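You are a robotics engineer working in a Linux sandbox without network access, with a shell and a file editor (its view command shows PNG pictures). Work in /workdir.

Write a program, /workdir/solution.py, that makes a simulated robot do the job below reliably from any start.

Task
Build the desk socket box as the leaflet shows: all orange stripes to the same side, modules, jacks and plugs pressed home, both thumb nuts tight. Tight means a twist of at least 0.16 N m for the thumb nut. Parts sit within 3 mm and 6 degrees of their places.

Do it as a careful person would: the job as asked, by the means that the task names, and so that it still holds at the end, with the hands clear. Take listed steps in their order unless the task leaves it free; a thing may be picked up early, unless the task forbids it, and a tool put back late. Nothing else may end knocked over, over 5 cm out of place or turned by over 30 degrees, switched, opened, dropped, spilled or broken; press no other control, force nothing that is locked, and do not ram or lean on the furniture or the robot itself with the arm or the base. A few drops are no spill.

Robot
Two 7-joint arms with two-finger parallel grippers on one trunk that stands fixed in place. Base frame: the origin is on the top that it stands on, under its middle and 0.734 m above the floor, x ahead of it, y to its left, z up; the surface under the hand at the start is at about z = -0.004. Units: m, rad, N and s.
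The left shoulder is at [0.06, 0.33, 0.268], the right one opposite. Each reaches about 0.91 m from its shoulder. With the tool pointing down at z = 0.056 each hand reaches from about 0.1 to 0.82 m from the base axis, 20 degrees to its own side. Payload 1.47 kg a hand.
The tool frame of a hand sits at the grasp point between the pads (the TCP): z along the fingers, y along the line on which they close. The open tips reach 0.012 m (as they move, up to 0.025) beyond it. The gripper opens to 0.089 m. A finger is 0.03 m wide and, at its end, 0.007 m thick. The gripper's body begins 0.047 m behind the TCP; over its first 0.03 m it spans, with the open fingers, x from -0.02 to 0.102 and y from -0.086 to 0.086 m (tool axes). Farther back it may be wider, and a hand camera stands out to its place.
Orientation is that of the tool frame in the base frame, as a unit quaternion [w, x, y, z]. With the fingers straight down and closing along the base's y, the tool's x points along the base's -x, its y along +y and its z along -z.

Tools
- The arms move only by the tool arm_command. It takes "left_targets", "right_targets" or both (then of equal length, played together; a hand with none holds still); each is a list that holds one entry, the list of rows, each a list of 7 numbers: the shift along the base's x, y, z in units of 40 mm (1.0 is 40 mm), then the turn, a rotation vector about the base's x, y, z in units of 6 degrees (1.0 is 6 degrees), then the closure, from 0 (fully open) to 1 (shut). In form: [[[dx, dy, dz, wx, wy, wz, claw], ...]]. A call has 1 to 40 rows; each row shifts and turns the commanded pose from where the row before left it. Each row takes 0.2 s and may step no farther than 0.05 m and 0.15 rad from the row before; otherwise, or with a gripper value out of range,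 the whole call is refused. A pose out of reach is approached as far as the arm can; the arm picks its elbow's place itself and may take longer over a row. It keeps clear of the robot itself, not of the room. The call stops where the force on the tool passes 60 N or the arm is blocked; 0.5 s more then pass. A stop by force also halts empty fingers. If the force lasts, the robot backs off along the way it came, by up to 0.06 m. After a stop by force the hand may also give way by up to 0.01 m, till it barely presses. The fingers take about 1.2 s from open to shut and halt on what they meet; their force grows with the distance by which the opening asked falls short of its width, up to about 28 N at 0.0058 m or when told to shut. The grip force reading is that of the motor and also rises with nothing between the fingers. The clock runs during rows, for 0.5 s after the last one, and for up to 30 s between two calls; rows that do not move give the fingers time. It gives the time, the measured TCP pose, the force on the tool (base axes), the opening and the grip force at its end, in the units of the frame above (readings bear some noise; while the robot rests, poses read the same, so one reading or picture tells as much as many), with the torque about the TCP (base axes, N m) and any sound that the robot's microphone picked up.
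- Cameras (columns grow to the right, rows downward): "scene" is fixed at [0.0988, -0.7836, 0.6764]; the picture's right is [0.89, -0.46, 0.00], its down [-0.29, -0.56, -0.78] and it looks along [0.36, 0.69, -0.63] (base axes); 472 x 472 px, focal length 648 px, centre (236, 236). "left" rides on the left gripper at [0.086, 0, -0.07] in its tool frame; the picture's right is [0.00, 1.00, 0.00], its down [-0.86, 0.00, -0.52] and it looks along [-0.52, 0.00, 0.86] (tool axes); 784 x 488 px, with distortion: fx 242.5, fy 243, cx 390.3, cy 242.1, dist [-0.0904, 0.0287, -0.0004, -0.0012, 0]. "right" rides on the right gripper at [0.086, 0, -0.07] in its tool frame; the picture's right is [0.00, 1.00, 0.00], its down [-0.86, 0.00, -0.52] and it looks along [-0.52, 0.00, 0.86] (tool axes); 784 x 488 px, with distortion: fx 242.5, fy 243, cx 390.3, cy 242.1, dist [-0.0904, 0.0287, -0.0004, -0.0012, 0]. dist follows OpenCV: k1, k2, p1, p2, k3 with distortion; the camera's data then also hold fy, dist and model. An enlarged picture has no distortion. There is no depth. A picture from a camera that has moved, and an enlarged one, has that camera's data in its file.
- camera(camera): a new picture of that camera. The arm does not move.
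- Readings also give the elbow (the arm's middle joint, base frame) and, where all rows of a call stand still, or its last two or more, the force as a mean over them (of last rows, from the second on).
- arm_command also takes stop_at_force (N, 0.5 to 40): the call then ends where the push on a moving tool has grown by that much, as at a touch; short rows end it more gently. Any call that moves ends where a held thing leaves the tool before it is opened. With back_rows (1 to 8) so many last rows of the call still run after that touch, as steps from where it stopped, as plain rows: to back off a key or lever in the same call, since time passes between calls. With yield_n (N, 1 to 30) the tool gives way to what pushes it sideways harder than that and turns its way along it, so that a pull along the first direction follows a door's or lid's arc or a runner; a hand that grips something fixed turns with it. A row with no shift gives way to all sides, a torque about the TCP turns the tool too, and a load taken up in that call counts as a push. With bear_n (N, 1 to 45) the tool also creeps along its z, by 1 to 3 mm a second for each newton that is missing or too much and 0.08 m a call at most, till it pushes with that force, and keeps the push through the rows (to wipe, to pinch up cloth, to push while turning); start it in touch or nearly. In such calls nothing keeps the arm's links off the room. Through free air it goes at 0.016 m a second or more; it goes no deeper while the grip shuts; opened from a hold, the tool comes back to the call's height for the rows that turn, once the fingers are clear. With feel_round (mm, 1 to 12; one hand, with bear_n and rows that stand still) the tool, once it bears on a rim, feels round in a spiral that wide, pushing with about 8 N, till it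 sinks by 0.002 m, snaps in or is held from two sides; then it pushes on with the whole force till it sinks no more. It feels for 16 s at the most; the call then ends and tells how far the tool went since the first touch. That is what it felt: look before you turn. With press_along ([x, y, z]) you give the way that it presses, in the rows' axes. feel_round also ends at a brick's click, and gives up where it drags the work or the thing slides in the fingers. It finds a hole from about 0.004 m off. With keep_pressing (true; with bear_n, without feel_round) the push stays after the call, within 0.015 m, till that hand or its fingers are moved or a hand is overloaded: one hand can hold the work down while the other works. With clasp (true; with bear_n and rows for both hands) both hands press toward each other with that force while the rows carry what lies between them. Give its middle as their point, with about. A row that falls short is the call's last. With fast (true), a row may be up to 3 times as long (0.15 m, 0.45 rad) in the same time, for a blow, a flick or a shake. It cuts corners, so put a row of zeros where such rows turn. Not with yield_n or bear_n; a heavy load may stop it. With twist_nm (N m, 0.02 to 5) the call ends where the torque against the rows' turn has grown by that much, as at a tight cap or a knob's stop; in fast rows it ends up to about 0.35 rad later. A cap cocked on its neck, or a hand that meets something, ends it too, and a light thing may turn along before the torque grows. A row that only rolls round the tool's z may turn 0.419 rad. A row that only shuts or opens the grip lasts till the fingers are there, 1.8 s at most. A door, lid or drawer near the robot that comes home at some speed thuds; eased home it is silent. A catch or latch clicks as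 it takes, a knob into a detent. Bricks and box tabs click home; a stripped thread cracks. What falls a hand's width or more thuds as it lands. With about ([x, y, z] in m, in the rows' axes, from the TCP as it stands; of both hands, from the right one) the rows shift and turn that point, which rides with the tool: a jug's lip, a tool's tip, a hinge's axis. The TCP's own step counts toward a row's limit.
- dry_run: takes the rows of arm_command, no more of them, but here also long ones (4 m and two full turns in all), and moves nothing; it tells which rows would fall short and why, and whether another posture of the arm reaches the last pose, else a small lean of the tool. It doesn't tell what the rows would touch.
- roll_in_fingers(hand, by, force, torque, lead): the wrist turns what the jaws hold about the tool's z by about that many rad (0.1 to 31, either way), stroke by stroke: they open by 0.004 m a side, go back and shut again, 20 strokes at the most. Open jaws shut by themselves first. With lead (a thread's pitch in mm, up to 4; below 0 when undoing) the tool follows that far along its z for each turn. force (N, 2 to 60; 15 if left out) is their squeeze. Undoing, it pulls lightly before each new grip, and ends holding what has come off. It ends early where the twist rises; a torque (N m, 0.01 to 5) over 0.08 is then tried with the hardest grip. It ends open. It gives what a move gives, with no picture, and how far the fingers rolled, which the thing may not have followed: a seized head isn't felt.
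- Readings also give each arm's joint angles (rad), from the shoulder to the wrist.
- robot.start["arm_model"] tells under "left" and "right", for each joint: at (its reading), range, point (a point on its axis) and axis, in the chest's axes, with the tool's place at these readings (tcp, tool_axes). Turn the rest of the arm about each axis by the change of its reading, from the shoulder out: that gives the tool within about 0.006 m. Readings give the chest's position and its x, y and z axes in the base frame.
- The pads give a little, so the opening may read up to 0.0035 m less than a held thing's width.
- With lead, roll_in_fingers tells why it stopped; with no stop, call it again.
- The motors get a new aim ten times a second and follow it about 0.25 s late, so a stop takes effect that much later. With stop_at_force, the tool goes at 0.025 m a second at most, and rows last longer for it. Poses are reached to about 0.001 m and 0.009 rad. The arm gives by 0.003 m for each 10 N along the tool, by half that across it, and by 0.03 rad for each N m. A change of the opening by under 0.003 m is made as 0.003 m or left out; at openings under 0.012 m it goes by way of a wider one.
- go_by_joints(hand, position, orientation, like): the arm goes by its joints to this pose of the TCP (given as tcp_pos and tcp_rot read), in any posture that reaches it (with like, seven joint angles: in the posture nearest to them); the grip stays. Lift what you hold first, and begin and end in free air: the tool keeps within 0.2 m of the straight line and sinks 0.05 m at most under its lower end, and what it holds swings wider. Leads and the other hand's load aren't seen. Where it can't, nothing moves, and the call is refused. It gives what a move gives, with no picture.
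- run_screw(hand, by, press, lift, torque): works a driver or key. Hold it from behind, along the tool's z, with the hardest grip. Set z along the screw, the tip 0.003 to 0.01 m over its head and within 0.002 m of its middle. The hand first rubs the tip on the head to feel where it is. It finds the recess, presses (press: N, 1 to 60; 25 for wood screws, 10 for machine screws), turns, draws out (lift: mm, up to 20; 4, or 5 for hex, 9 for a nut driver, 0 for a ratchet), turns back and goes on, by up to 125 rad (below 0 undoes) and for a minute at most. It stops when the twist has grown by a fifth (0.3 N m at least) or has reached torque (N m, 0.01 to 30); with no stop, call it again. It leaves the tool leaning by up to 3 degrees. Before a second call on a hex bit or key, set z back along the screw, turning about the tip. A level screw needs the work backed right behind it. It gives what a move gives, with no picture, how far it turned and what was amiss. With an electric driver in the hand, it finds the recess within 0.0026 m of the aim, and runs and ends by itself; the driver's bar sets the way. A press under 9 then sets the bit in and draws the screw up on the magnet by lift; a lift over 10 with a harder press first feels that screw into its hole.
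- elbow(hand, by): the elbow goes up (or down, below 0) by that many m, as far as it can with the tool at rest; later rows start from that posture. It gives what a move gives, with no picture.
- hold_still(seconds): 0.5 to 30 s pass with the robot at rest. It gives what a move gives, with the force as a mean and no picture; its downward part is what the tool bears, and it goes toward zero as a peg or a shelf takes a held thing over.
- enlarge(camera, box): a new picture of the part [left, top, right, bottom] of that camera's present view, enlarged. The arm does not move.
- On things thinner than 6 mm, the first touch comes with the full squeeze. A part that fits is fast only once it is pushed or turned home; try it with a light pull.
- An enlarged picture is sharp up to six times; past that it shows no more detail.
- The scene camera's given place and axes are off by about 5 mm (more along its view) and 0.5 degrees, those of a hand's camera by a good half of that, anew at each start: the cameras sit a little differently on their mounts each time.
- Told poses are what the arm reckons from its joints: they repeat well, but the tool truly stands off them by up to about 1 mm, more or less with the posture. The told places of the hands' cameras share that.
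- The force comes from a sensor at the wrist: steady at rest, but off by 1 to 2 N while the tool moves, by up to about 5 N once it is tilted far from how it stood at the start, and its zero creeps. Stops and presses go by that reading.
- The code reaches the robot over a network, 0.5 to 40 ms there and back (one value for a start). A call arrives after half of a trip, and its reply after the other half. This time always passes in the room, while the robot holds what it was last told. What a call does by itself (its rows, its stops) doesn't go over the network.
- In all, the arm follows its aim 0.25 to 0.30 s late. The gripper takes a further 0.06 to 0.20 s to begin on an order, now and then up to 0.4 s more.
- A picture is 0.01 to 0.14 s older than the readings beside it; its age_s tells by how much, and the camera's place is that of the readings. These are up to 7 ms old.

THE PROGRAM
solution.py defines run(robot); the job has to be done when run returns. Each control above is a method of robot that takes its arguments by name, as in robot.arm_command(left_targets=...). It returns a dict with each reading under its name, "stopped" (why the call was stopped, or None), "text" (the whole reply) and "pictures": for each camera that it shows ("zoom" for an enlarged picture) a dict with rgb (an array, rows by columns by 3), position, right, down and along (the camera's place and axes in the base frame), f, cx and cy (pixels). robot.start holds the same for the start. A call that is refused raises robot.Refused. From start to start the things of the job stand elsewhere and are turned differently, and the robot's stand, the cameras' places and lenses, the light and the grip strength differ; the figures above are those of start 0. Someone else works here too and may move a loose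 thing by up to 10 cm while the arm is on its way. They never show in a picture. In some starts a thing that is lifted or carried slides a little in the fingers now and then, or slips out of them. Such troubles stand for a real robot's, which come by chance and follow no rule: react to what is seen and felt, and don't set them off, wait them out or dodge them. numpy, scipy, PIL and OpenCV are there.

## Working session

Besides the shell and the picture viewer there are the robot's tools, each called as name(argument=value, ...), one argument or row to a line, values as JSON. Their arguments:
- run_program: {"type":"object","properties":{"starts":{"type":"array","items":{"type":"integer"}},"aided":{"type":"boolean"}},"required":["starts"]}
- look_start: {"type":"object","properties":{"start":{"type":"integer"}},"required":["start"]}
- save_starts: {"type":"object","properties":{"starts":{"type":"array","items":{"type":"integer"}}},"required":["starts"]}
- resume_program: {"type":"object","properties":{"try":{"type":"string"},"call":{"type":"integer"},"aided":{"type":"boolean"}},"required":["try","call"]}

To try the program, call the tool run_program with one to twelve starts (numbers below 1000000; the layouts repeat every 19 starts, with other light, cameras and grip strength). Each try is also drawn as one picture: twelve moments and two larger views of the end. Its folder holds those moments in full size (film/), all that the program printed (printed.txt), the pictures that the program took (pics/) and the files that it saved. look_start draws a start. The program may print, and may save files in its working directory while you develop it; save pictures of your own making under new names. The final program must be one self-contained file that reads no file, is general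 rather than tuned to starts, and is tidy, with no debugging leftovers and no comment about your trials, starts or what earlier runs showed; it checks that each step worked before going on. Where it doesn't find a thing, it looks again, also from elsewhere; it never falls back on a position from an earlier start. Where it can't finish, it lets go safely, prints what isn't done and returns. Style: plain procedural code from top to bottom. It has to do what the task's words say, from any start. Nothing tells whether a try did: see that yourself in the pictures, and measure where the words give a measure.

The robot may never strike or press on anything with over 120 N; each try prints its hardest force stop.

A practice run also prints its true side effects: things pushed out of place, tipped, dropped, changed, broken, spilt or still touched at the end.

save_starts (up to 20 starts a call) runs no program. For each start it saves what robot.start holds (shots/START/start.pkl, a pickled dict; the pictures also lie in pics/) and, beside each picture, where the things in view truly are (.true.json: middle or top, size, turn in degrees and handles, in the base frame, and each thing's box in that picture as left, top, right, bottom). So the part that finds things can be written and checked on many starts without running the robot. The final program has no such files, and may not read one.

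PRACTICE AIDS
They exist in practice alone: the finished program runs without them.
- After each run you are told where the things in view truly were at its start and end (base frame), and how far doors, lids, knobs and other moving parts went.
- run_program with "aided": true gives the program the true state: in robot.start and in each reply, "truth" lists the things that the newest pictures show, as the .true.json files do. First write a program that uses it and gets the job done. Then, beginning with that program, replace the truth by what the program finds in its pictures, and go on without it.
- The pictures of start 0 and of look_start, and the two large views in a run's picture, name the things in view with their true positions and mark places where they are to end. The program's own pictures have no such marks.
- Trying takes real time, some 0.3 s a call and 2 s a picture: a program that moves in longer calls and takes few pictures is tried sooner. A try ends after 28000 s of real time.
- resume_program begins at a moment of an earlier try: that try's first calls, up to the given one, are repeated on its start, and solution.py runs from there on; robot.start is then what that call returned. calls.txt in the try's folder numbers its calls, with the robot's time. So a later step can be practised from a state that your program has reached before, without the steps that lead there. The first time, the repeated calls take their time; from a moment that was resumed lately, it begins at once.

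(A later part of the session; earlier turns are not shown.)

View /workdir/v/a.png

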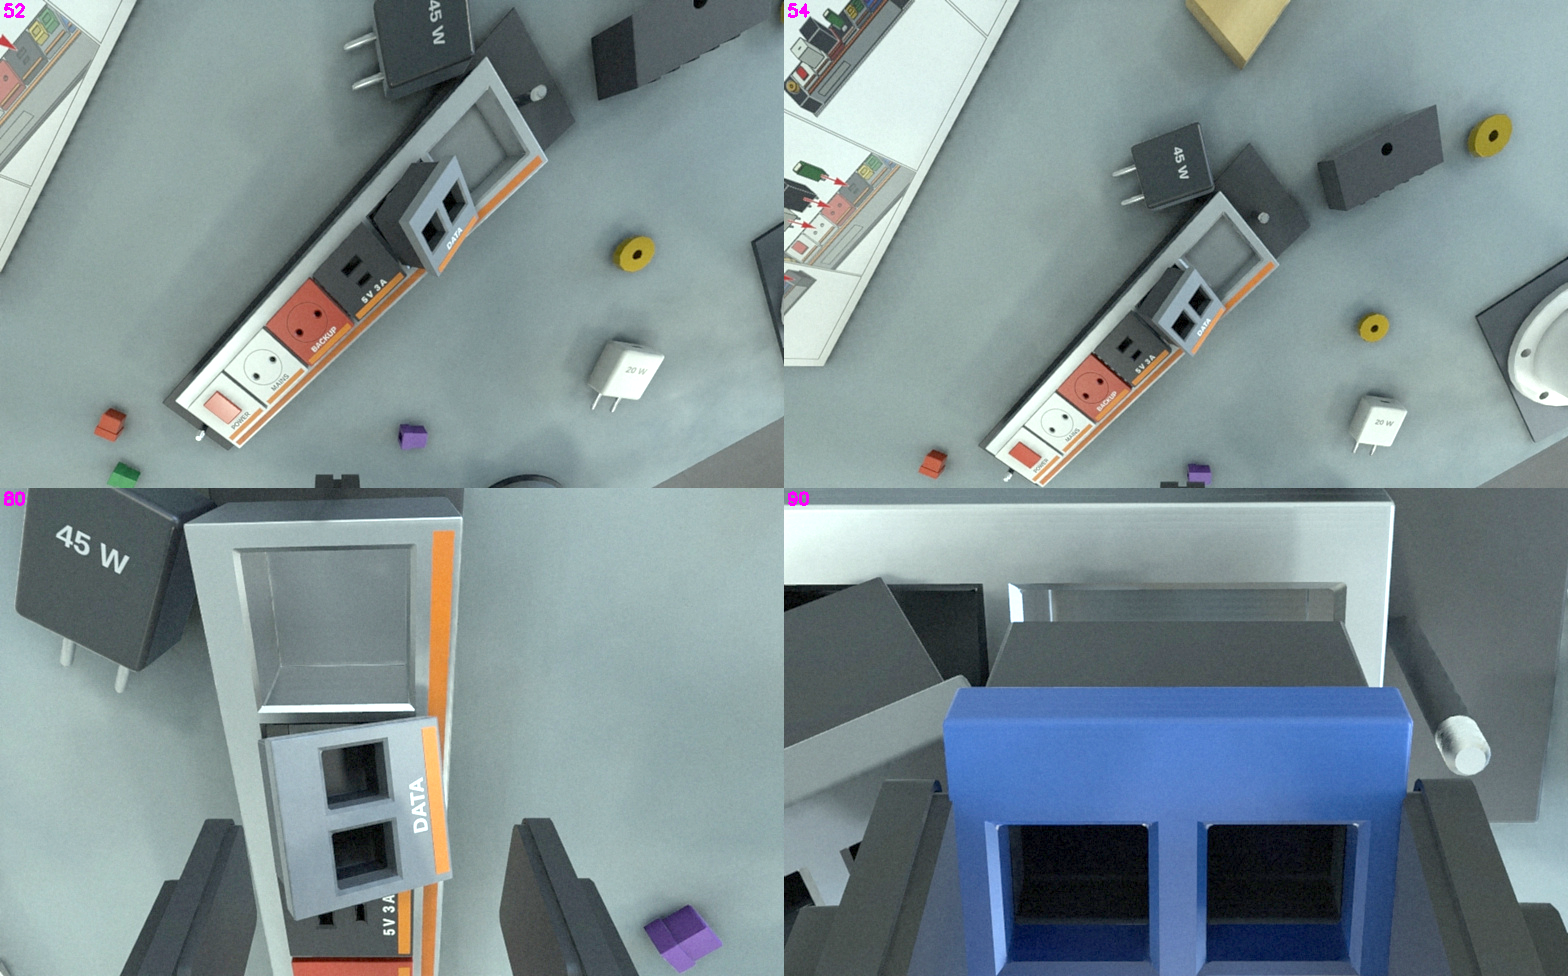

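```bash
cd /workdir; cat src/70_plan.py; cat src/87_room.py
```

```text
# ---------------------------------------------------------------- choosing grasps

SPARE = 0.012  # how much wider than a part the fingers come down on it
RELAY = 2.0  # the cost of putting a part down to take it anew


def grasps_across(part, closing, box):
    """Poses of the tool that close along an axis on a box of a part, each with its width, its flaws and its direction."""
    width, face = np.abs(closing) @ (box[1] - box[0]), box * (1 - np.abs(closing))
    cover, area = grid(*face, np.ptp(face, axis=0).max() / 16) - face.mean(0), np.prod(box[1] - box[0]) / width
    first, sideways = X if closing[2] else -Z, np.linspace(-10, 10, 9 if part.name == "thumb nut" else 5) * MM
    for angle in np.arange(0, 360, 5) * DEG:
        axes = turn(closing * angle) @ np.column_stack([np.cross(closing, first), closing, first])
        points = cover @ axes
        shifts, depths = (v.ravel() for v in np.meshgrid(sideways, points[:, 2].min() + np.r_[4:13:1.5, 14:30:3] * MM))
        held = (np.abs(points[:, 0] - shifts[:, None]) < 0.014) & (np.abs(points[:, 2] - depths[:, None] + 0.019) < 0.018)
        share = held / np.maximum(held.sum(1, keepdims=True), 1)
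        middles = share @ points
        leverage = np.sqrt(np.maximum(share @ (points ** 2).sum(1) - (middles ** 2).sum(1), 1e-12))
        aside = np.linalg.norm((middles @ axes.T + face.mean(0) - part.shape["middle"])[:, :2], axis=1)
        flaws = (3 * MM / leverage) ** 2 + 20e-6 / (held.mean(1) * area + 1e-9) + (aside / 0.012) ** 2 + (shifts / 0.025) ** 2 + (depths / 0.06) ** 2
        places = np.column_stack([shifts, 0 * shifts, depths - tip_of(width)]) @ axes.T + face.mean(0) + np.abs(closing) * box.mean(0)
        yield [(pose(axes, place), width, flaw) for place, flaw in zip(places, flaws) if flaw < 3 + 2 * (part.name == "thumb nut")]


def grasps_of(part):
    """Many poses of the tool on a part; those of a group differ only by a shift."""
    if part.kind.grasps is None:
        box = part.shape["boxes"][part.kind.grip]
        ways_to_close = [(X, box), (Y, box)]
        if part.name == "thumb nut":
            ways_to_close = [(Y, np.array([(-3.2, -12.1, 6), (3.2, 12.1, 14)]) * MM)]
        elif not part.kind.lies[2]:  # what lies on its side can be taken end to end as well
            half = np.r_[(7.3 * MM, 8.1 * MM) if part.name in JACKS else (4 * MM, 3 * MM), part.shape["hi"][2] / 2]
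            ways_to_close.append((Z, box_at(Z * half, half)))
        groups = [group for closing, box in ways_to_close for sign in (-1, 1) for group in grasps_across(part, sign * closing, box)]
        found = [(*grasp, i) for i, group in enumerate(groups) for grasp in group]
        part.kind.grasps = Record(**dict(zip(("poses", "widths", "flaws", "groups"), map(np.array, zip(*found)))))
    return part.kind.grasps


def some_of(grasps, chosen):
    return Record(**{key: values[chosen] for key, values in vars(grasps).items()})


def alike(part, t):
    """The poses in which a part looks the same as in t."""
    return np.array([t @ pose(turn(Z * 2 * np.pi * i / part.kind.turns)) for i in range(part.kind.turns)])


def heights(tools, widths):
    """How high the lowest point of the shut hand is at each pose."""
    lowest = np.zeros(len(tools))
    for width in np.unique(widths):
        middles, radii = hand_balls(width)
        same = widths == width
        lowest[same] = (tools[same, 2, :3] @ middles.T - radii - 2 * MM * (radii > 0.01)).min(1) + tools[same, 2, 3]
    return lowest - 2.2 * MM * np.abs(2 * tools[:, 2, 0] * tools[:, 2, 2])


def hold_costs(cell, part, poses, grasps, spare=SPARE, ease=8 * MM):
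    """What it costs each arm to hold a part at each of some poses by each grasp; without end where it can't."""
    costs = np.full((len(poses), 2, len(grasps.poses)), np.inf)
    upward = np.einsum("ni,gij->ngj", poses[:, 2, :3], grasps.poses[:, :3, :3])
    n, g = np.nonzero((upward[..., 2] < -0.05) & (np.abs(upward[..., 1]) < 0.3))
    height = heights(poses[n] @ grasps.poses[g], grasps.widths[g]) - cell.desk
    n, g, height = (v[height > 1.2 * MM] for v in (n, g, height))
    tools, gap = poses[n] @ grasps.poses[g], np.zeros(len(n))
    boxes = obstacles(cell, part)
    tall = [box for box in boxes if apply(box[0], box[1][1])[2] > 0.09]
    for width in np.unique(grasps.widths[g]):
        same = grasps.widths[g] == width
        checks = ((0, width, boxes), (0, width + spare, boxes), (0.04, width + spare, tall), (0.085, width + spare, tall))
        gap[same] = np.min([hand_gaps(shifted(tools[same], Z * rise), opening, some, ease) for rise, opening, some in checks], 0)
    n, g, height, tools, gap = (v[gap > 0] for v in (n, g, height, tools, gap))
    if len(n):
        _, first, group = np.unique(n * 10 ** 6 + grasps.groups[g], return_index=True, return_inverse=True)
        awkward = np.arccos(np.clip(-tools[:, 2, 2], -1, 1)) ** 2 + 3 * ramp(height, 2.5 * MM, 1.2 * MM)
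        for side, arm in enumerate(cell.arms):
            q, slack = joints_for(arm, tools[first])
            lifted, slack_lifted = joints_for(arm, shifted(tools[first], Z * 0.085), q)
            other = parked_solids(other_of(cell, arm))
            apart = np.min([arm_gaps(arm, q, boxes + other + [desk_top(cell, 0)]), arm_gaps(arm, lifted, tall + other),
                            *[hand_gaps(shifted(tools[first], Z * rise), WIDEST, other, 0.05) for rise in (0, 0.1)]], 0)
            room = np.minimum(gap * 8 * MM / ease, apart[group] - 5 * MM)
            costs[n, side, g] = strain(np.minimum(slack, slack_lifted)[group], room) + awkward + (1 - apart[group] / 0.05) + misgiving(arm, tools)
    return costs


def free_spots(cell, part, count, favour):
    """Poses by chance in which a part could rest in the open, well within the desk, mostly on its favoured faces."""
    places = grid((0.13, -0.47, 0), (0.52, 0.37, 0), 0.015) + Z * (cell.desk + 0.01)
    size = np.linalg.norm(part.shape["hi"] - part.shape["lo"]) / 2
    room = room_at(places, obstacles(cell, part) + cell.reserved, size + 0.06) - size
    chance = np.clip(room - 0.012, 1e-6, None) ** 3
    rests = part.shape["rests"]
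    likely = favour * np.array([1 + 6 * (abs(t[2, 2]) > 0.99) + 6 * (abs(t[2, :3] @ part.kind.lies) > 0.9) for t in rests])
    picks = zip(cell.dice.choice(places, count, p=chance / chance.sum()), cell.dice.choice(len(rests), count, p=likely / likely.sum()))
    spots = []
    for place, i in picks:
        t = pose(turn(Z * cell.dice.uniform(0, 2 * np.pi))) @ rests[i]
        spots.append(shifted(t, (place - apply(t, part.shape["middle"])) * (1, 1, 0) + Z * cell.desk))
    return np.array(spots)


def from_above(tools):
    """Whether the fingers point downward and close about level."""
    return (tools[..., 2, 2] < -0.05) & (np.abs(tools[..., 2, 1]) < 0.3)


def seat_costs(cell, part, seats, grasps):
    """The costs of bringing a part to each of the seats; an upright hand, or else one with its camera on top, sees them best."""
    camera_side = grasps.poses[:, 2, 0]
    slant = np.where(camera_side > 0, 2.5, 12) * camera_side ** 2 + 1.5 * np.abs(camera_side)
    costs = hold_costs(cell, part, shifted(seats, Z * part.kind.proud), grasps, 6 * MM, 3 * MM)
    if part.name == "thumb nut":  # an upright hand turns it on through the next two of its like poses
        slant = np.where(np.abs(camera_side) < 1e-4, 0, np.inf)
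        costs = np.max([np.roll(costs, i, 0) for i in range(3)], 0)
    return costs + slant + grasps.flaws


def plan_relays(cell, part, grasps, here, there):
    """Spots to put a part down on the way, a choice of its grasps, and what it costs to go on by each spot and grasp.
    A part that lies on its face can only be laid on its side from a little over the desk."""
    lift = 0.02 * (part.pose[2, 2] < -0.9)
    resting = [t @ grasps.poses for t in part.shape["rests"]]
    clearance = np.array([np.where(from_above(tools), heights(tools, grasps.widths), -1) for tools in resting]) - 2 * MM
    ends = np.array([np.isfinite(costs).any((0, 1)) for costs in (here, there)])
    order = np.argsort(grasps.flaws + np.minimum(here.min((0, 1)), 9) + np.minimum(there.min((0, 1)), 9))
    marks = np.column_stack([grasps.groups, *(clearance > 0), *(clearance > -lift), *ends])
    few = order[np.unique(marks[order], axis=0, return_index=True)[1]]
    grasps, there = some_of(grasps, few), there[..., few]
    spots = free_spots(cell, part, 150, 8 ** ((clearance > -lift) @ ends.T).sum(1))
    taking = laying = hold_costs(cell, part, spots, grasps)
    if lift:
        laying = np.minimum(taking, hold_costs(cell, part, shifted(spots, Z * lift), grasps) + RELAY)
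    onward = there
    for _ in range(3):
        from_spots = (taking + grasps.flaws + onward.min(0)).min((1, 2))
        onward = np.vstack([there, laying + RELAY + from_spots[:, None, None]])
    return spots, few, onward


def plan_move(cell, part, seats):
    """The next move of a part on its best way to one of the seats, at once or by a spot on the desk; without seats, its best grasp."""
    grasps, starts = grasps_of(part), alike(part, part.pose)
    here = hold_costs(cell, part, starts, grasps) + grasps.flaws
    goals, onward = (seats, seat_costs(cell, part, seats, grasps)) if len(seats) else (starts, here)
    direct, there = (here.min(0) + onward.min(0)).min(), onward.min()  # dev
    if len(seats) and (here.min(0) + onward.min(0)).min() > RELAY + onward.min() + 1.0:
        spots, few, onward = plan_relays(cell, part, grasps, here, onward)
        goals, grasps, here = np.vstack([seats, spots]), some_of(grasps, few), here[..., few]
    total = here.min(0) + onward.min(0)
    side, g = np.unravel_index(np.argmin(total), total.shape)
    log("plan", part.name, total[side, g], "direct", direct, "here", here.min(), "there", there)  # dev
    if np.isinf(total[side, g]):
        raise Setback("found no way to carry the %s" % part.name)
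    goal = np.argmin(onward[:, side, g])
    return Record(arm=cell.arms[side], start=starts[np.argmin(here[:, side, g])], grasp=grasps.poses[g], width=grasps.widths[g],
                  goal=goals[goal], seat=goal if goal < len(seats) else None)


def spot_for_load(cell, arm):
    """Where the held part is best put down as it sits in the fingers; if need be, it is let go a little over the desk."""
    grasp = Record(poses=inverse(arm.in_hand)[None], widths=np.array([arm.width]), groups=np.zeros(1, int))
    spots = free_spots(cell, arm.held, 600, 0.01 + from_above(arm.held.shape["rests"] @ grasp.poses))
    costs = np.min([hold_costs(cell, arm.held, shifted(spots, Z * lift), grasp)[:, cell.arms.index(arm), 0] + 600 * lift
                    for lift in (0, 5 * MM, 15 * MM)], 0)
    if np.isinf(costs.min()):
        raise Setback("found no place to put the %s down" % arm.held.name)
    return spots[np.argmin(costs + 2 * np.linalg.norm(spots[:, :3, 3] - arm.tool[:3, 3], axis=1))]
# ---------------------------------------------------------------- making room

def loose_parts(cell):
    return [part for part in cell.parts if part.pose is not None and not part.seated]


def drag_out(cell, part):
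    """Sets the finger tips lightly on a part that they can't get round, and draws it toward the open."""
    inspect(cell, go_and_look(cell, centre_of(part), 0.24), part)
    middle, shifts = centre_of(part), np.array([turn(Z * bearing) @ X * 0.035 for bearing in np.arange(0, 360, 15) * DEG])
    ways = np.array([shifted(part.pose, shift * share) for shift in shifts for share in (0.2, 0.5, 1)])
    room = load_gaps(ways, part.shape, np.eye(4), obstacles(cell, part)).reshape(len(shifts), -1).sum(1)
    shift = shifts[np.argmax(room - 0.1 * np.linalg.norm(middle + shifts - (0.35, 0, 0), axis=1))]
    top = pose(turn(Z * np.arctan2(part.pose[1, 0], part.pose[0, 0])), (*middle[:2], top_of(part.shape, part.pose)))
    arm, tool, opening = plan_press(cell, part, np.array([top, shifted(top, shift)]))
    reach(cell, arm, shifted(tool, Z * 0.04), opening)
    if descend(cell, arm, shifted(tool, -Z * 8 * MM), 3, 0.012)["stopped"]:
        nudge(cell, arm, shift, 2 * MM, bear_n=2.5, press_along=[0, 0, -1])
        log("dragged", part.name, shift, (arm.tool[:3, 3] - tool[:3, 3]) / MM, arm.force)  # dev
        part.pose = shifted(part.pose, (arm.tool[:3, 3] - tool[:3, 3]) * (1, 1, 0))
    rise(cell, arm, 0.06)
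    inspect(cell, arm, part)


def move_aside(cell, part):
    try:
        move = plan_move(cell, part, [])
    except Setback:
        drag_out(cell, part)
        raise
    pick(cell, part, move)
    put_down(cell, move.arm, spot_for_load(cell, move.arm))


def movable_parts(cell):
    """The loose parts that lie on the desk."""
    return [part for part in loose_parts(cell) if bottom_of(part.shape, part.pose) < cell.desk + 6 * MM]


def clear_round(cell, place, *keep):
    """Moves one of the parts nearest to a hemmed-in place aside."""
    apart = {part: np.linalg.norm(centre_of(part) - place) for part in movable_parts(cell) if part not in keep}
    if min(apart.values(), default=1) < 0.13:
        move_aside(cell, min(apart, key=lambda part: apart[part] * cell.dice.uniform(1, 1.5)))


def make_room(cell, part, seats):
    """Tries one of the things that may help where a part can't be carried to its seat."""
    if np.isinf(seat_costs(cell, part, seats, grasps_of(part)).min()):
        clear_round(cell, seats[0, :3, 3], part)
    elif part.setbacks % 2:
        clear_round(cell, centre_of(part), part)
    else:
        drag_out(cell, part)


def clear_seat(cell, part, seat):
    """Moves aside what reaches into the room that a part is to take."""
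    room = [(cell.housing.pose @ seat, box, 0) for box in part.shape["boxes"]]
    for other in loose_parts(cell):
        if other is not part and other.pose is not None and load_gaps(other.pose[None], other.shape, np.eye(4), room)[0] < 4 * MM:
            move_aside(cell, other)


def cramped(cell, poses):
    """By how much the housing, at each of some poses, is too near the robot for an upright hand to work at ease."""
    spine = spread_over(poses, np.linspace(-STUD, STUD, 7)[:, None] * X * MM)
    posts = [(arm.shoulder, 0.26) for arm in cell.arms] + [(np.zeros(3), 0.16)]
    return np.max([radius - np.linalg.norm((spine - post)[..., :2], axis=2).min(1) for post, radius in posts], 0)


def plan_slide(cell):
    """The shortest slide that takes the housing into the open: the poses on its way, and the parts that lie in it."""
    start = cell.housing.pose
    steps = np.array([(x, y, 0, 0, 0, yaw) for x, y, _ in grid((-0.17, -0.17, 0), (0.17, 0.17, 0), 0.02) for yaw in np.arange(-24, 25, 6) * DEG])
    ways = np.array([[nudged(start, step * share, start[:3, 3]) for share in np.linspace(0, 1, 6)] for step in steps])
    ends = spread_over(ways[:, -1], np.array([-0.186 * X, 0.186 * X]))[..., :2]
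    good = (cramped(cell, ways[:, -1]) < -5 * MM) & ((ends > (0.05, -0.5)) & (ends < (0.52, 0.4))).all((1, 2))
    steps, ways = steps[good], ways[good]
    balls = np.array([(x, 0, 10, 40) for x in np.linspace(-150, 150, 11)] + [(x, y, 5, 12) for x in (-176, 176) for y in (-28, 28)]) * MM

    def meets(boxes):
        gap = gaps(ways.reshape(-1, 4, 4), balls[:, :3], balls[:, 3], boxes).reshape(len(ways), -1)
        return gap[:, 1:].min(1) < np.minimum(gap[:, 0], 8 * MM)

    movable = movable_parts(cell)
    blocked = np.array([meets([(part.pose, box, 0) for box in part.shape["boxes"]]) for part in movable]).reshape(len(movable), len(ways))
    costs = np.linalg.norm(steps * (1, 1, 0, 0, 0, 0.15), axis=1) + 0.05 * blocked.sum(0)
    costs[meets(solids(cell, cell.housing, *cell.parts))] = np.inf
    if not np.isfinite(costs).any():
        raise Setback("found no better place for the housing")
    best = np.argmin(costs)
    log("slide", steps[best], [part.name for part, hit in zip(movable, blocked[:, best]) if hit])  # dev
    return ways[best], [part for part, hit in zip(movable, blocked[:, best]) if hit]


def slide_housing(cell):
    """Takes the housing by its sides and, bearing its weight, slides it clear of the robot's feet."""
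    housing, width = cell.housing, 0.066
    poses, in_the_way = plan_slide(cell)
    cell.reserved = [(t, housing.shape["boxes"][0], 0.015) for t in poses]
    for part in in_the_way:
        move_aside(cell, part)
    cell.reserved = []
    found = [pose(turn(Z * yaw) @ DOWN @ turn(Y * lean * DEG), (x * MM, 0, 0.03)) @ pose(place=-Z * tip_of(width))
             for yaw in (0, np.pi) for lean in (-30, -15, 0, 15) for x in range(-96, 97, 24)]
    grasps = Record(poses=np.array(found), widths=np.full(len(found), width), groups=np.arange(len(found)))
    costs = hold_costs(cell, housing, poses, grasps).max(0) + 15 * np.abs(grasps.poses[:, 0, 3])
    costs[:, hand_gaps(grasps.poses, width, [(part.seat, box, 0) for part in seated_parts(cell) for box in part.shape["boxes"]]) < 3 * MM] = np.inf
    side, best = np.unravel_index(np.argmin(costs), costs.shape)
    if np.isinf(costs[side, best]):
        clear_round(cell, centre_of(housing))
        raise Setback("found no hold on the housing")
    arm, tools = cell.arms[side], poses @ grasps.poses[best]
    reach(cell, arm, shifted(tools[0], Z * 0.05), width + SPARE)
    housing.rating = SURE
    look_at_seat(cell, arm, grasps.poses[best])
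    if off_by(housing.pose, poses[0]) > 5 * MM:
        raise Setback("the housing isn't where it was")
    arrived(arm, descend(cell, arm, tools[0], 6), tools[0])
    set_opening(cell, arm, 0)
    glide(cell, arm, *shifted(tools, Z * 4 * MM), tools[-1], stride=4 * MM, stop_at_force=25)
    log("slid", arm.width, arm.force, off_by(arm.tool, tools[-1]))  # dev
    move_housing(cell, arm.tool @ inverse(grasps.poses[best]))
    set_opening(cell, arm, width + SPARE)
    rise(cell, arm, 0.05)
```

```bash
cd /workdir; cat src/30_fit.py; cat dev/data.py
```

```text
# ---------------------------------------------------------------- fitting a shape to a picture

def camera_pose(picture):
    return pose(nearest_turn(np.transpose([picture["right"], picture["down"], picture["along"]])), picture["position"])


def make_view(picture, camera):
    """An enlarged picture, balanced so that the grey desk top is neutral, with its camera."""
    rgb = np.asarray(picture["rgb"], np.float32)
    few = rgb[::6, ::6].reshape(-1, 3)
    tint = np.log((few + 4) / (few.mean(1, keepdims=True) + 4))
    plain = (np.abs(tint).max(1) < 0.2) & (few.mean(1) > 35) & (few.max(1) < 250)
    if plain.mean() > 0.1:
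        rgb = rgb * np.exp(-np.median(tint[plain], 0)).astype(np.float32)
    levels = [cv2.GaussianBlur(rgb, (0, 0), 0.7)]
    for _ in range(3):
        levels.append(cv2.pyrDown(levels[-1]))
    return dict(levels=levels, camera=camera, f=float(picture["f"]), size=np.array(rgb.shape[1::-1]),
                centre=np.array([picture["cx"], picture["cy"]]) - 0.5, screens=[], frames=np.zeros((0, 2, 2)))


def project(view, points):
    c = apply(inverse(view["camera"]), points)
    return c[..., :2] / np.maximum(c[..., 2:], 0.01) * view["f"] + view["centre"]


def onto_level(view, pixels, z):
    """Where the rays of these pixels meet the level plane at height z."""
    rays = np.concatenate([(pixels - view["centre"]) / view["f"], np.ones_like(pixels[..., :1])], -1)
    rays = rays @ view["camera"][:3, :3].T
    eye = view["camera"][:3, 3]
    return eye + rays * (z - eye[2]) / np.minimum(rays[..., 2:], -0.05)


def colours_at(view, pixels, level=0):
    at = (pixels / 2 ** level).astype(np.float32).reshape(len(pixels), -1, 2)
    found = cv2.remap(view["levels"][level], at, None, cv2.INTER_LINEAR, borderMode=cv2.BORDER_REPLICATE)
    return found.reshape(pixels.shape[:-1] + (3,))


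def hidden(points, eye, t, boxes, grow):
    """Which points are hidden from the eye by the boxes of a shape at pose t."""
    back = inverse(t)
    start, towards = apply(back, points), apply(back, eye) - apply(back, points)
    length = np.linalg.norm(towards, axis=1, keepdims=True)
    rate = length / np.where(np.abs(towards) < 1e-9, 1e-9, towards)
    a = (boxes[None, :, 0] - grow - start[:, None]) * rate[:, None]
    b = (boxes[None, :, 1] + grow - start[:, None]) * rate[:, None]
    enter, leave = np.minimum(a, b).max(2), np.maximum(a, b).min(2)
    return ((leave > np.maximum(enter, 2.5 * MM if grow < 0 else 0)) & (enter < length)).any(1)


def set_screens(view, screens):
    """Tells the view which boxes, each with its pose, may hide things, and notes where they are in the picture."""
    ends = np.array([apply(t, corners(box[0] - 3 * MM, box[1] + 3 * MM)) for t, box in screens])
    ahead = apply(inverse(view["camera"]), ends)[..., 2] > 0.01
    pixels = project(view, ends)
    view.update(screens=screens, frames=np.stack([pixels.min(1), pixels.max(1)], 1))
    view["frames"][~ahead.all(1)] = (0, 0), view["size"]
    view["frames"][~ahead.any(1)] = -np.inf


def unscreened(view, points, grow=0.5 * MM):
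    """Which points lie in the picture with nothing known before them."""
    pixels, frames = project(view, points), view["frames"]
    good = ((pixels > 3) & (pixels < view["size"] - 4)).all(1)
    for i in np.nonzero(((frames[:, 0] < pixels.max(0)) & (frames[:, 1] > pixels.min(0))).all(1))[0]:
        near = good & ((pixels > frames[i, 0]) & (pixels < frames[i, 1])).all(1)
        if near.any():
            good[near] = ~hidden(points[near], view["camera"][:3, 3], view["screens"][i][0], view["screens"][i][1][None], grow)
    return good


def visible_points(view, shape, t, points):
    return unscreened(view, points) & ~hidden(points, view["camera"][:3, 3], t, shape["boxes"], -0.4 * MM)


def edge_samples(view, shape, t, about, spacing):
    """Points on the visible edges, with their outward normals and their rates of motion along these."""
    e, eye, r = shape["edges"], view["camera"][:3, 3], t[:3, :3]
    count = np.maximum(1, np.round(np.linalg.norm(e["b"] - e["a"], axis=1) / spacing)).astype(int)
    k = np.repeat(np.arange(len(count)), count)
    s = (np.arange(len(k)) - np.repeat(np.cumsum(count) - count, count) + 0.5) / count[k]
    points = apply(t, e["a"][k] + (e["b"] - e["a"])[k] * s[:, None])
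    along, n1, n2 = unit(e["b"] - e["a"])[k] @ r.T, e["n1"][k] @ r.T, e["n2"][k] @ r.T
    ray = unit(eye - points)
    f1, f2, printed = (n1 * ray).sum(1), (n2 * ray).sum(1), e["printed"][k]
    crease = (np.minimum(f1, f2) > 0) & ~printed
    side = unit(np.cross(ray, along))
    side *= np.where((side * np.where(printed[:, None], n2, n1 + n2)).sum(1) < 0, -1, 1)[:, None]
    good = np.where(printed, f1 > 0.15, np.where(crease, (np.minimum(f1, f2) > 0.2) & ~e["round"][k], np.maximum(f1, f2) > 0))
    good &= (np.abs((ray * along).sum(1)) < 0.97) & visible_points(view, shape, t, points)
    points = points + e["bevel"][k, None] * (np.where(crease[:, None], unit(n1 + n2), side) - n1 - n2)
    points, along, side, crease, k, s = (v[good] for v in (points, along, side, crease, k, s))
    pixels = project(view, points)
    tangent = unit(project(view, points + 1e-4 * along) - pixels)
    normal = tangent[:, ::-1] * [-1, 1]
    rate = ((project(view, points + 1e-4 * side) - pixels) * normal).sum(1, keepdims=True) / 1e-4
    pull = side * np.abs(rate)
    return dict(pixels=pixels, tangent=tangent, normal=normal * np.sign(rate), scale=np.abs(rate[:, 0]),
                rates=np.hstack([pull, np.cross(points - about, pull)]), points=points, edge=k, at=s,
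                contrast=e["contrast"][k] * ~crease[:, None], weight=e["weight"][k] * np.where(crease, 0.5, 1))


def edge_strength(view, samples, reach, step, spacing):
    """How much the picture looks like each edge, at steps along its normal; from 0 to 1."""
    level = int(np.clip(np.floor(np.log2(max(step, 1)) + 0.3), 0, 3))
    offsets = np.arange(-reach - 1, reach + 2) * step
    width = np.minimum(samples["scale"] * spacing * 0.3, 6 * step)[:, None, None]
    line = samples["pixels"][:, None] + offsets[None, :, None] * samples["normal"][:, None]
    rgb = sum(colours_at(view, line + j * width * samples["tangent"][:, None], level) for j in (-1, 0, 1)) / 3
    light = cv2.blur(rgb.mean(2), (7, 1))[:, 1:-1, None] + 15
    slope = (rgb[:, :-2] - rgb[:, 2:]) / light
    signed, size = np.maximum((slope * samples["contrast"][:, None]).sum(2), 0), 0.7 * np.linalg.norm(slope, axis=2)
    strength = np.where(samples["contrast"].any(1)[:, None], np.sqrt(signed * np.maximum(signed, np.minimum(size, 4 * signed))), size)
    return strength / (strength + 0.15)


def search_pose(view, shape, t, about, span, spacing, tries):
    """The best of many poses within span (three shifts, three turns) of t, and its score."""
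    samples = edge_samples(view, shape, t, about, spacing)
    if len(samples["pixels"]) < 6:
        return t, 0.0
    steps = SPREAD[:tries] * span
    moves = steps @ samples["rates"].T
    step = max(1.0, np.percentile(np.abs(moves[:50]), 80) / 5)
    reach = int(np.abs(moves).max() / step) + 2
    strength = edge_strength(view, samples, reach, step, spacing).astype(np.float32)
    strength = cv2.GaussianBlur(strength, (5, 1), 0.8) - 0.5 * cv2.blur(strength, (13, 1))
    found = strength[np.arange(len(strength)), np.rint(moves / step).astype(int) + reach]
    scores = found @ samples["weight"] / samples["weight"].sum() - 0.01 * (SPREAD[:tries] ** 2).mean(1)
    best = int(np.argmax(scores))
    return nudged(t, steps[best], about), float(scores[best])


def edge_offsets(view, samples, gate, spacing):
    """How far, in pixels, the nearest fitting edge of the picture lies from each sample, and its strength."""
    gate = max(2.0, gate * np.median(samples["scale"]))
    reach = int(gate) + 2
    strength = edge_strength(view, samples, reach, 1.0, spacing)
    offsets = np.arange(1 - reach, reach)
    before, middle, after = strength[:, :-2], strength[:, 1:-1], strength[:, 2:]
    peaks = middle * ((middle >= before) & (middle > after)) * np.exp(-(offsets / gate) ** 2)
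    i, j = np.arange(len(peaks)), peaks.argmax(1)
    a, b, c = (v[i, j] / (1.001 - v[i, j]) for v in (before, middle, after))
    return offsets[j] + np.clip(0.5 * (a - c) / np.minimum(a - 2 * b + c, -1e-6), -0.5, 0.5), middle[i, j] * (peaks[i, j] > 0)


def polish_pose(views, shapes, t, about, sigma, prior, spacing, gates):
    """Least squares on the edges in all views, held to the prior pose by sigma; also the share of edges met."""
    share = 0.0
    for gate in gates:
        rates, offsets, weights, total = [], [], [], 0.0
        for view, shape in zip(views, shapes):
            samples = edge_samples(view, shape, t, apply(t, about), spacing)
            if len(samples["pixels"]) < 4:
                continue
            offset, strength = edge_offsets(view, samples, gate, spacing)
            noise = np.maximum(0.4 * gate * samples["scale"], 0.8)
            rates.append(samples["rates"] / noise[:, None])
            offsets.append(offset / noise)
            weights.append(samples["weight"] * np.clip((strength - 0.08) / 0.3, 0, 1))
            total += samples["weight"].sum()
        if not rates:
            return t, 0.0
        rates, offsets, weights = np.vstack(rates), np.concatenate(offsets), np.concatenate(weights)
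        away = np.concatenate([apply(t, about) - apply(prior, about), turn_between(prior, t)])
        step = np.zeros(6)
        for _ in range(4):
            w = weights / (1 + (offsets - rates @ step) ** 2) ** 1.5
            step = np.linalg.solve(rates.T * w @ rates + np.diag(sigma ** -2.0), rates.T * w @ offsets - away / sigma ** 2)
        share = float(weights @ (np.abs(offsets - rates @ step) < 1.6) / total)
        t = nudged(t, step, apply(t, about))
    return t, share


def fit_pose(view, shape, guess, span, sigma=None):
    """The pose of a shape within about span of the guess, and the share of its edges that were found."""
    span = np.asarray(span, float)
    sigma = np.maximum(span if sigma is None else np.asarray(sigma, float), 1e-5)
    t, about, spacing = guess, shape["middle"], shape["spacing"]
    pixel = np.linalg.norm(apply(t, about) - view["camera"][:3, 3]) / view["f"]
    while True:
        t, _ = search_pose(view, shape, t, apply(t, about), span, 1.5 * spacing, 2500)
        if span[:3].max() < max(1.6 * MM, 4 * pixel):
            break
        span = span * 0.4
    return polish_pose([view], [shape], t, about, sigma, guess, spacing, (0.7 * MM, 0.5 * MM, 0.35 * MM))


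SPREAD = np.vstack([np.zeros(6), 2 * qmc.Halton(6, seed=0).random(4000) - 1])
import sys; sys.path.insert(0,'/workdir/dev')
import lib, pickle, time, glob, os; lib.load(ns=globals())
np.set_printoptions(suppress=True,precision=3,linewidth=200)
def log(*a): pass
def metas(run):
    out=[]
    with open(run+'/views.pkl','rb') as f:
        while True:
            try: out.append(pickle.load(f))
            except EOFError: return out
def get_view(run,n,M=None):
    m=(M or metas(run))[n-1]; v=make_view(dict(m['picture'],rgb=cv2.imread('%s/z/%03d.jpg'%(run,n))[...,::-1]),m['camera'])
    v.update(tool=m['tool'],meta=m); set_screens(v,[(m['tool'],b) for b in hand_screens(m['width'])]); return v
def image(v,gain=None):
    im=v['levels'][0][...,::-1]; return np.clip(im*(gain or 125/np.median(im)),0,255).astype(np.uint8).copy()
def draw(view,shape,t,im=None,col=(0,255,0),r=3):
    if im is None: im=image(view)
    for p in edge_samples(view,shape,t,t[:3,3],shape['spacing']/2)['pixels']: cv2.circle(im,tuple(np.rint(p*4).astype(int)),r,col,-1,cv2.LINE_AA,2)
    return im
def sheet(ims,n,k=1,out='/workdir/v/a.png'):
    ims=[cv2.resize(i,None,fx=k,fy=k,interpolation=cv2.INTER_AREA) for i in ims]
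    while len(ims)%n: ims.append(ims[0]*0)
    cv2.imwrite(out,np.vstack([np.hstack(ims[i:i+n]) for i in range(0,len(ims),n)]))
def offline_cell(start):
    st=pickle.load(open(f'/workdir/shots/{start%19}/start.pkl','rb')); c=new_cell(Record(start=st))
    for a in c.arms: a.q=np.array([-1.08,-0.474,0,2.284,0,1.332,0]); a.tool=tools_at(a,a.q[None])[0]
    return c
def attach(c,v):
    m=v['meta']; a=[a for a in c.arms if a.hand==m['hand']][0]
    for o in c.arms: o.q=np.array([-1.08,-0.474,0,2.284,0,1.332,0]); o.tool=tools_at(o,o.q[None])[0]
    a.q=m['q']; a.tool=m['tool']; a.width=m['width']; v.update(arm=a,width=m['width']); return v
def state(path):
    """offline cell from a saved state"""
    d=pickle.load(open(path,'rb')); c=offline_cell(0); c.desk=d['desk']; c.dice=d['dice']; vars(c).update(d['extra'])
    for o,v in zip(c.things+c.arms,d['things']+d['arms']):
        vars(o).update({k:c.things[x[1]] if isinstance(x,tuple) and x[:1]==('thing',) else x for k,x in v.items() if k not in ('margin','balls')})
    return c
def state_at(run,t):
    fs=sorted(glob.glob('/workdir/runs/%s/state/*.pkl'%run)); ts=[pickle.load(open(f,'rb'))['t'] for f in fs]
    return state(fs[int(np.argmin(np.abs(np.array(ts)-t)))])
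```

```bash
cd /workdir; cat src/10_geometry.py; sed -n '/^def view_of/,/^def calibrate/p' src/55_look.py; sed -n '/^def solids/,/^def hand_balls/p' src/45_clear.py | head -70
```

```text
# ---------------------------------------------------------------- poses

MM = 0.001
DEG = np.pi / 180
X, Y, Z = np.eye(3)


def unit(v):
    return v / np.maximum(np.linalg.norm(v, axis=-1, keepdims=True), 1e-12)


def turn(vector):
    return cv2.Rodrigues(np.asarray(vector, float))[0]


def turn_between(a, b):
    """The rotation vector that takes the axes of pose a to those of pose b."""
    return Rotation.from_matrix(b[:3, :3] @ a[:3, :3].T).as_rotvec()


def pose(axes=np.eye(3), place=(0, 0, 0)):
    t = np.eye(4)
    t[:3, :3], t[:3, 3] = axes, place
    return t


def inverse(t):
    return pose(t[:3, :3].T, -t[:3, :3].T @ t[:3, 3])


def shifted(t, by):
    """A pose, or a batch of them, shifted."""
    t = np.array(t)
    t[..., :3, 3] += by
    return t


def nudged(t, step, about):
    """Pose t shifted by step[:3] and turned by step[3:] about a point."""
    r = turn(step[3:])
    return pose(r @ t[:3, :3], about + r @ (t[:3, 3] - about) + step[:3])


def apply(t, points):
    return points @ t[:3, :3].T + t[:3, 3]


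def wrap(angle):
    return (angle + np.pi) % (2 * np.pi) - np.pi


def corners(lo, hi):
    return np.array(list(itertools.product(*zip(lo, hi))))


def level(t):
    """Pose t with its z axis set upright."""
    return pose(turn(np.cross(t[:3, 2], Z)) @ t[:3, :3], t[:3, 3])


def nearest_turn(axes):
    u, _, vt = np.linalg.svd(axes)
    return u @ vt
def view_of(cell, arm, points):
    """An enlarged picture that shows these points, as far as the camera sees them."""
    lens = arm.lens
    seen = apply(inverse(arm.tool @ arm.camera), points)
    seen[:, 2] = np.maximum(seen[:, 2], 0.5 * np.linalg.norm(seen[:, :2], axis=1))
    matrix = np.array([[lens["f"], 0, lens["cx"]], [0, lens["fy"], lens["cy"]], [0, 0, 1]], float)
    pixels = cv2.projectPoints(seen, np.zeros(3), np.zeros(3), matrix, np.array(lens["dist"], float))[0][:, 0]
    size = np.array(lens["rgb"].shape[1::-1])
    lo, hi = np.clip([pixels.min(0), pixels.max(0)], 0, size)
    half = size / 2 * np.clip(((hi - lo) / size).max(), 1 / 6, 0.75)
    middle = np.clip((lo + hi) / 2, half, size - half)
    return enlarged(cell, arm, [*(middle - half), *(middle + half)])


def finger_shape(opening):
    """The edges of the finger tips that a hand's own camera sees."""
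    tip, dark, edges = tip_of(opening) / MM, contrast("black", "desk"), []
    for s in (-1, 1):
        y = s * opening / 2 / MM
        edges += [edge((-11, y - 0.1 * s, tip - 1.2), (11, y - 0.1 * s, tip - 1.2), -s * Y, Z, dark, 0, True),
                  edge((-14.1, y - 0.1 * s, tip - 4), (-14.1, y - 0.1 * s, tip - 34), -s * Y, -X, dark, 0, True),
                  edge((16, y + 7 * s, tip - 5), (16, y + 7 * s, tip - 18), X, s * Y, dark, 0, True),
                  edge((15.1, y + 2.6 * s, tip - 1), (15.1, y + 6.2 * s, tip - 1), X, Z, dark, 0, True, 3)]
    return dict(edges=edge_table(edges), boxes=np.zeros((0, 2, 3)), spacing=2 * MM)


def calibrate(cell, arm):
def solids(cell, *ignore):
    """What stands on the desk, as pose, box and the margin round it; with the housing, what sits in it is ignored too."""
    found = fixtures() + [(np.eye(4), box_at(arm.shoulder * (1, 1, 0.5), (0, 0, 0.17)), 0.065) for arm in cell.arms]
    for thing in cell.things:
        if thing.pose is not None and thing not in ignore and not (thing.seated and cell.housing in ignore):
            found += [(thing.pose, box, 0.5 * MM if thing.seated else thing.margin) for box in thing.shape["boxes"]]
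    return found


def backdrop(cell):
    """The leaflet's prop and the wall behind it; till the leaflet is found, wherever they might be."""
    leaflets = [cell.leaflet.pose]
    if cell.leaflet.pose is None:
        leaflets = [pose(turn(Z * (yaw - np.pi / 2))) @ pose(turn(-X * LEAFLET_LEAN), (0, 0.46, 0)) for yaw in (-0.25, 0.25)]
    props = [(t, box_at((0, 0.09, 0.15), (0.2 * len(leaflets), 0.08, 0.14)), 7 * MM) for t in leaflets]
    return props + [(t @ pose(turn(X * LEAFLET_LEAN)), box_at((0, 1.19, 0), (2, 1, 2)), 0.0) for t in leaflets]


def obstacles(cell, *ignore):
    return solids(cell, *ignore) + backdrop(cell)


def desk_top(cell, margin):
    return np.eye(4), box_at((0, 0, cell.desk - 1), (2, 2, 1)), margin


def arm_solids(arm, q):
    """The room that the robot keeps free round an arm."""
    links, radii = link_balls(arm, q[None])
    hand = [(apply(tools_at(arm, q[None])[0], np.array([0.02, 0, z])), 0.1) for z in (-0.05, -0.15)]
    upper = [(middle, 0.13) for middle in links[0, :6:2]]
    return [(np.eye(4), box_at(middle, 0), radius + 0.04) for middle, radius in [*zip(links[0], radii), *hand, *upper]]


def other_of(cell, arm):
    return cell.arms[cell.arms[0] is arm]


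def parking_spots(arm):
    return np.array([pose(turn(Z * yaw) @ DOWN, (0.22, 0.63 * arm.side, 0.3)) for yaw in np.arange(0, 360, 30) * DEG])


def parked_solids(arm):
    return arm_solids(arm, joints_for(arm, parking_spots(arm)[:1])[0][0])


def gaps(tools, middles, radii, boxes, most=0.02):
    """For a body of balls at each of a batch of poses, the least gap to the boxes, up to the most that matters."""
    balls = (tools[:, :3].transpose(1, 0, 2).reshape(-1, 4) @ np.vstack([middles.T, np.ones(len(middles))])).astype(np.float32)
    return ball_gaps(balls.reshape(3, len(tools), len(middles)), np.broadcast_to(radii, len(middles)).astype(np.float32), boxes, most)


def ball_gaps(balls, radii, boxes, most):
    least = np.full(balls.shape[1], most)
    lo, hi = (balls - radii).min(2), (balls + radii).max(2)
    for t, box, margin in boxes:
        middle, half = apply(t, (box[0] + box[1]) / 2)[:, None], (box[1] - box[0])[:, None] / 2
        extent = np.abs(t[:3, :3]) @ half + margin + most
        near = ((lo < middle + extent) & (hi > middle - extent)).all(0)
        if near.any():
            local = t[:3, :3].T.astype(np.float32) @ (balls[:, near].reshape(3, -1) - middle.astype(np.float32))
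            out = np.abs(local) - half.astype(np.float32)
            gap = np.sqrt((np.maximum(out, 0) ** 2).sum(0)) + np.minimum(out.max(0), 0)
            least[near] = np.minimum(least[near], (gap.reshape(-1, len(radii)) - radii).min(1) - margin)
    return least


def room_at(points, boxes, most=0.02):
    return ball_gaps(points.T[..., None], np.zeros(1), boxes, most)
```

```bash
cd /workdir; sed -n '/^def shape_of/,$p' src/20_build.py; grep -n "^PAINT" -A6 src/20_build.py; cat dev/e_run.py; cat dev/devlog.py | head -120
```

```text
def shape_of(spacing, *pieces):
    boxes, paints, patches, edges = ([v for piece in pieces for v in piece.get(key, [])] for key in ("boxes", "paints", "patches", "edges"))
    boxes = np.array(boxes)
    lo, hi = boxes[:, 0].min(0), boxes[:, 1].max(0)
    return dict(edges=edge_table(edges), boxes=boxes, spacing=spacing * MM, lo=lo, hi=hi, middle=bulk_of(boxes),
                skin=skin_of(boxes, paints, patches, 2 * spacing * MM), sketch=skin_of(boxes, paints, patches, 3.5 * spacing * MM), rests=rests_of(boxes))
3:PAINT = dict(desk=(110, 110, 110), steel=(150, 150, 150), grey=(85, 85, 88), white=(190, 190, 185), black=(38, 38, 38),
4-             hole=(10, 10, 10), orange=(190, 95, 35), red=(160, 48, 48), blue=(42, 70, 135), yellow=(185, 150, 35),
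5-             green=(50, 120, 55), purple=(88, 50, 135), brass=(180, 135, 40), wood=(185, 140, 80), pin=(150, 150, 150), print=(190, 190, 185))
6-
7-
8-def contrast(inside, outside):
9-    """The change of colour to expect across an edge; zeros where it may go either way."""
real_new_cell = new_cell
def new_cell(robot):
    if isinstance(robot, Record): return real_new_cell(robot)
    other = resumed(robot)
    if other:
        for p in other.parts:
            if p.seated and not DEV.get("has_home"): p.home = p.name != "red jack"
        if not DEV.get("has_home") and other.parts[12].pose is not None and other.parts[12].pose[2, 3] > 0.03:
            p = other.parts[12]; p.seated = p.home = True; p.seat = STEPS[3][0][1]
        for p in other.parts:
            if p.seated: p.seat[:3, 3] = min([s[:3, 3] for st in STEPS for _, s in st], key=lambda v: np.linalg.norm(v - p.seat[:3, 3]))
        return other
    return real_new_cell(Counted(robot))


def dev_end(cell):
    try:
        free_hands(cell)
        arm = go_and_look(cell, apply(cell.housing.pose, Z * 0.05), 0.3)
        view_of(cell, arm, apply(cell.housing.pose, corners((-0.19, -0.04, 0), (0.0, 0.04, 0.1))))
        view_of(cell, arm, apply(cell.housing.pose, corners((0.0, -0.04, 0), (0.19, 0.04, 0.08))))
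    except Exception: log(traceback.format_exc())


real_run = run
def run(robot):
    try: real_run(robot)
    except Exception: log(traceback.format_exc()); print("CRASH")
    log("END cpu %.0f" % time.process_time())
import os, pickle, time, traceback
np.set_printoptions(suppress=True, precision=3, linewidth=200)
DEV = dict(n=0, t=0.0, views=[], truth={}, out=None)
def log(*a):
    if DEV["out"] is None: DEV["out"] = open("log.txt", "a", buffering=1)
    if len(a) == 1 and isinstance(a[0], dict):
        r = a[0]; DEV["t"] = r["time"]; DEV["reply"] = r; DEV["n"] += 1
        for t in r.get("truth") or []: DEV["truth"][(t["name"], tuple(t["centre"]))] = t
        skip = ("hardest press", "stops so far", "time", "left_", "right_", "chest", "left joints", "right joints", "truth", "arm_model")
        extra = [l for l in r["text"].split("\n") if l.strip() and not l.startswith(skip)]
        if extra and DEV["n"] > 1: print("%6.1f   >>" % DEV["t"], " | ".join(extra)[:500], file=DEV["out"])
        return
    print("%6.1f" % DEV["t"], *[round(float(v), 4) if isinstance(v, (float, np.floating)) else v for v in a], file=DEV["out"])
def keep(cell, arm, picture, view):
    n = len(DEV["views"]); view["n"] = n
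    DEV["views"].append(n)
    meta = dict(hand=arm.hand, t=DEV["t"], width=arm.width, q=arm.q, tool=view["tool"], camera=view["camera"], told=arm.told_camera, desk=cell.desk, in_hand=arm.in_hand if arm.held else None, held=arm.held and arm.held.name, hand_camera=arm.camera,
                picture={k: v for k, v in picture.items() if k != "rgb"}, things=[(t.name, t.pose) for t in cell.things])
    os.makedirs("z", exist_ok=True); cv2.imwrite("z/%03d.jpg" % (n + 1), np.asarray(picture["rgb"])[..., ::-1], [cv2.IMWRITE_JPEG_QUALITY, 96, cv2.IMWRITE_JPEG_SAMPLING_FACTOR, cv2.IMWRITE_JPEG_SAMPLING_FACTOR_444])
    with open("views.pkl", "ab") as f: pickle.dump(meta, f)
    log("  picture", n + 1, arm.hand)
class Counted:
    """Counts the calls, so that a saved state names the call to resume from."""
    def __init__(s, robot): s.robot = robot; s.start = robot.start; s.Refused = robot.Refused
    def __getattr__(s, name):
        def call(**k):
            r = getattr(s.robot, name)(**k)
            DEV["calls"] = DEV.get("calls", 0) + 1
            return r
        return call
def plain(v, cell):
    if isinstance(v, Record): return ("thing", cell.things.index(v))
    return v
def save_state(cell, tag):
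    try: note(cell, cell.robot.hold_still(seconds=0.5))
    except Setback as e: log("SETBACK", e)
    d = dict(desk=cell.desk, things=[{k: plain(v, cell) for k, v in vars(t).items() if k not in ("shape", "kind")} for t in cell.things],
             arms=[{k: plain(v, cell) for k, v in vars(a).items()} for a in cell.arms], calls=DEV.get("calls", 0), t=DEV["t"], dice=cell.dice,
             extra={k: v for k, v in vars(cell).items() if k not in ("robot", "arms", "things", "parts", "housing", "leaflet", "stand", "dice", "desk")})
    for a in d["arms"]: a["lens"] = dict(a["lens"], rgb=np.zeros(np.shape(a["lens"]["rgb"])[:2] + (0,)))
    os.makedirs("state", exist_ok=True); pickle.dump(d, open("state/%04d.pkl" % d["calls"], "wb")); log("STATE", tag, "call", d["calls"])
def load_state(robot, path):
    d = pickle.load(open(path, "rb")); st = pickle.load(open("/workdir/shots/0/start.pkl", "rb"))
    cell = new_cell(Record(start=st, Refused=robot.Refused)); cell.robot = Counted(robot); cell.desk = d["desk"]; cell.dice = d["dice"]; vars(cell).update(d["extra"])
    for o, v in zip(cell.things + cell.arms, d["things"] + d["arms"]):
        vars(o).update({k: cell.things[x[1]] if isinstance(x, tuple) and x[:1] == ("thing",) else x for k, x in v.items() if k not in ("margin", "balls")})
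    DEV["calls"] = d["calls"]; DEV["t"] = d["t"]; DEV["has_home"] = "home" in d["things"][0]
    return cell
def resumed(robot):
    """The saved state that belongs to the moment that this run is resumed from, or None."""
    import glob
    st = robot.start
    if "time" not in st: return load_state(robot, "/workdir/" + open("/workdir/dev/resume.txt").read().strip())
    if st["time"] < 0.1: return None
    found = []
    for f in sorted(glob.glob("/workdir/runs/*/state/*.pkl"), reverse=True)[:2500]:
        d = pickle.load(open(f, "rb"))
        if abs(d["t"] - st["time"]) < 8.0: found.append((max(np.abs(a["q"] - st[a["hand"] + "_joint angles"]).max() for a in d["arms"]) + 0.02 * abs(d["t"] - st["time"]), f))
    off, f = min(found)
    log("RESUMED", f, off, st["time"]); cell = load_state(robot, f); note(cell, st); return cell
```

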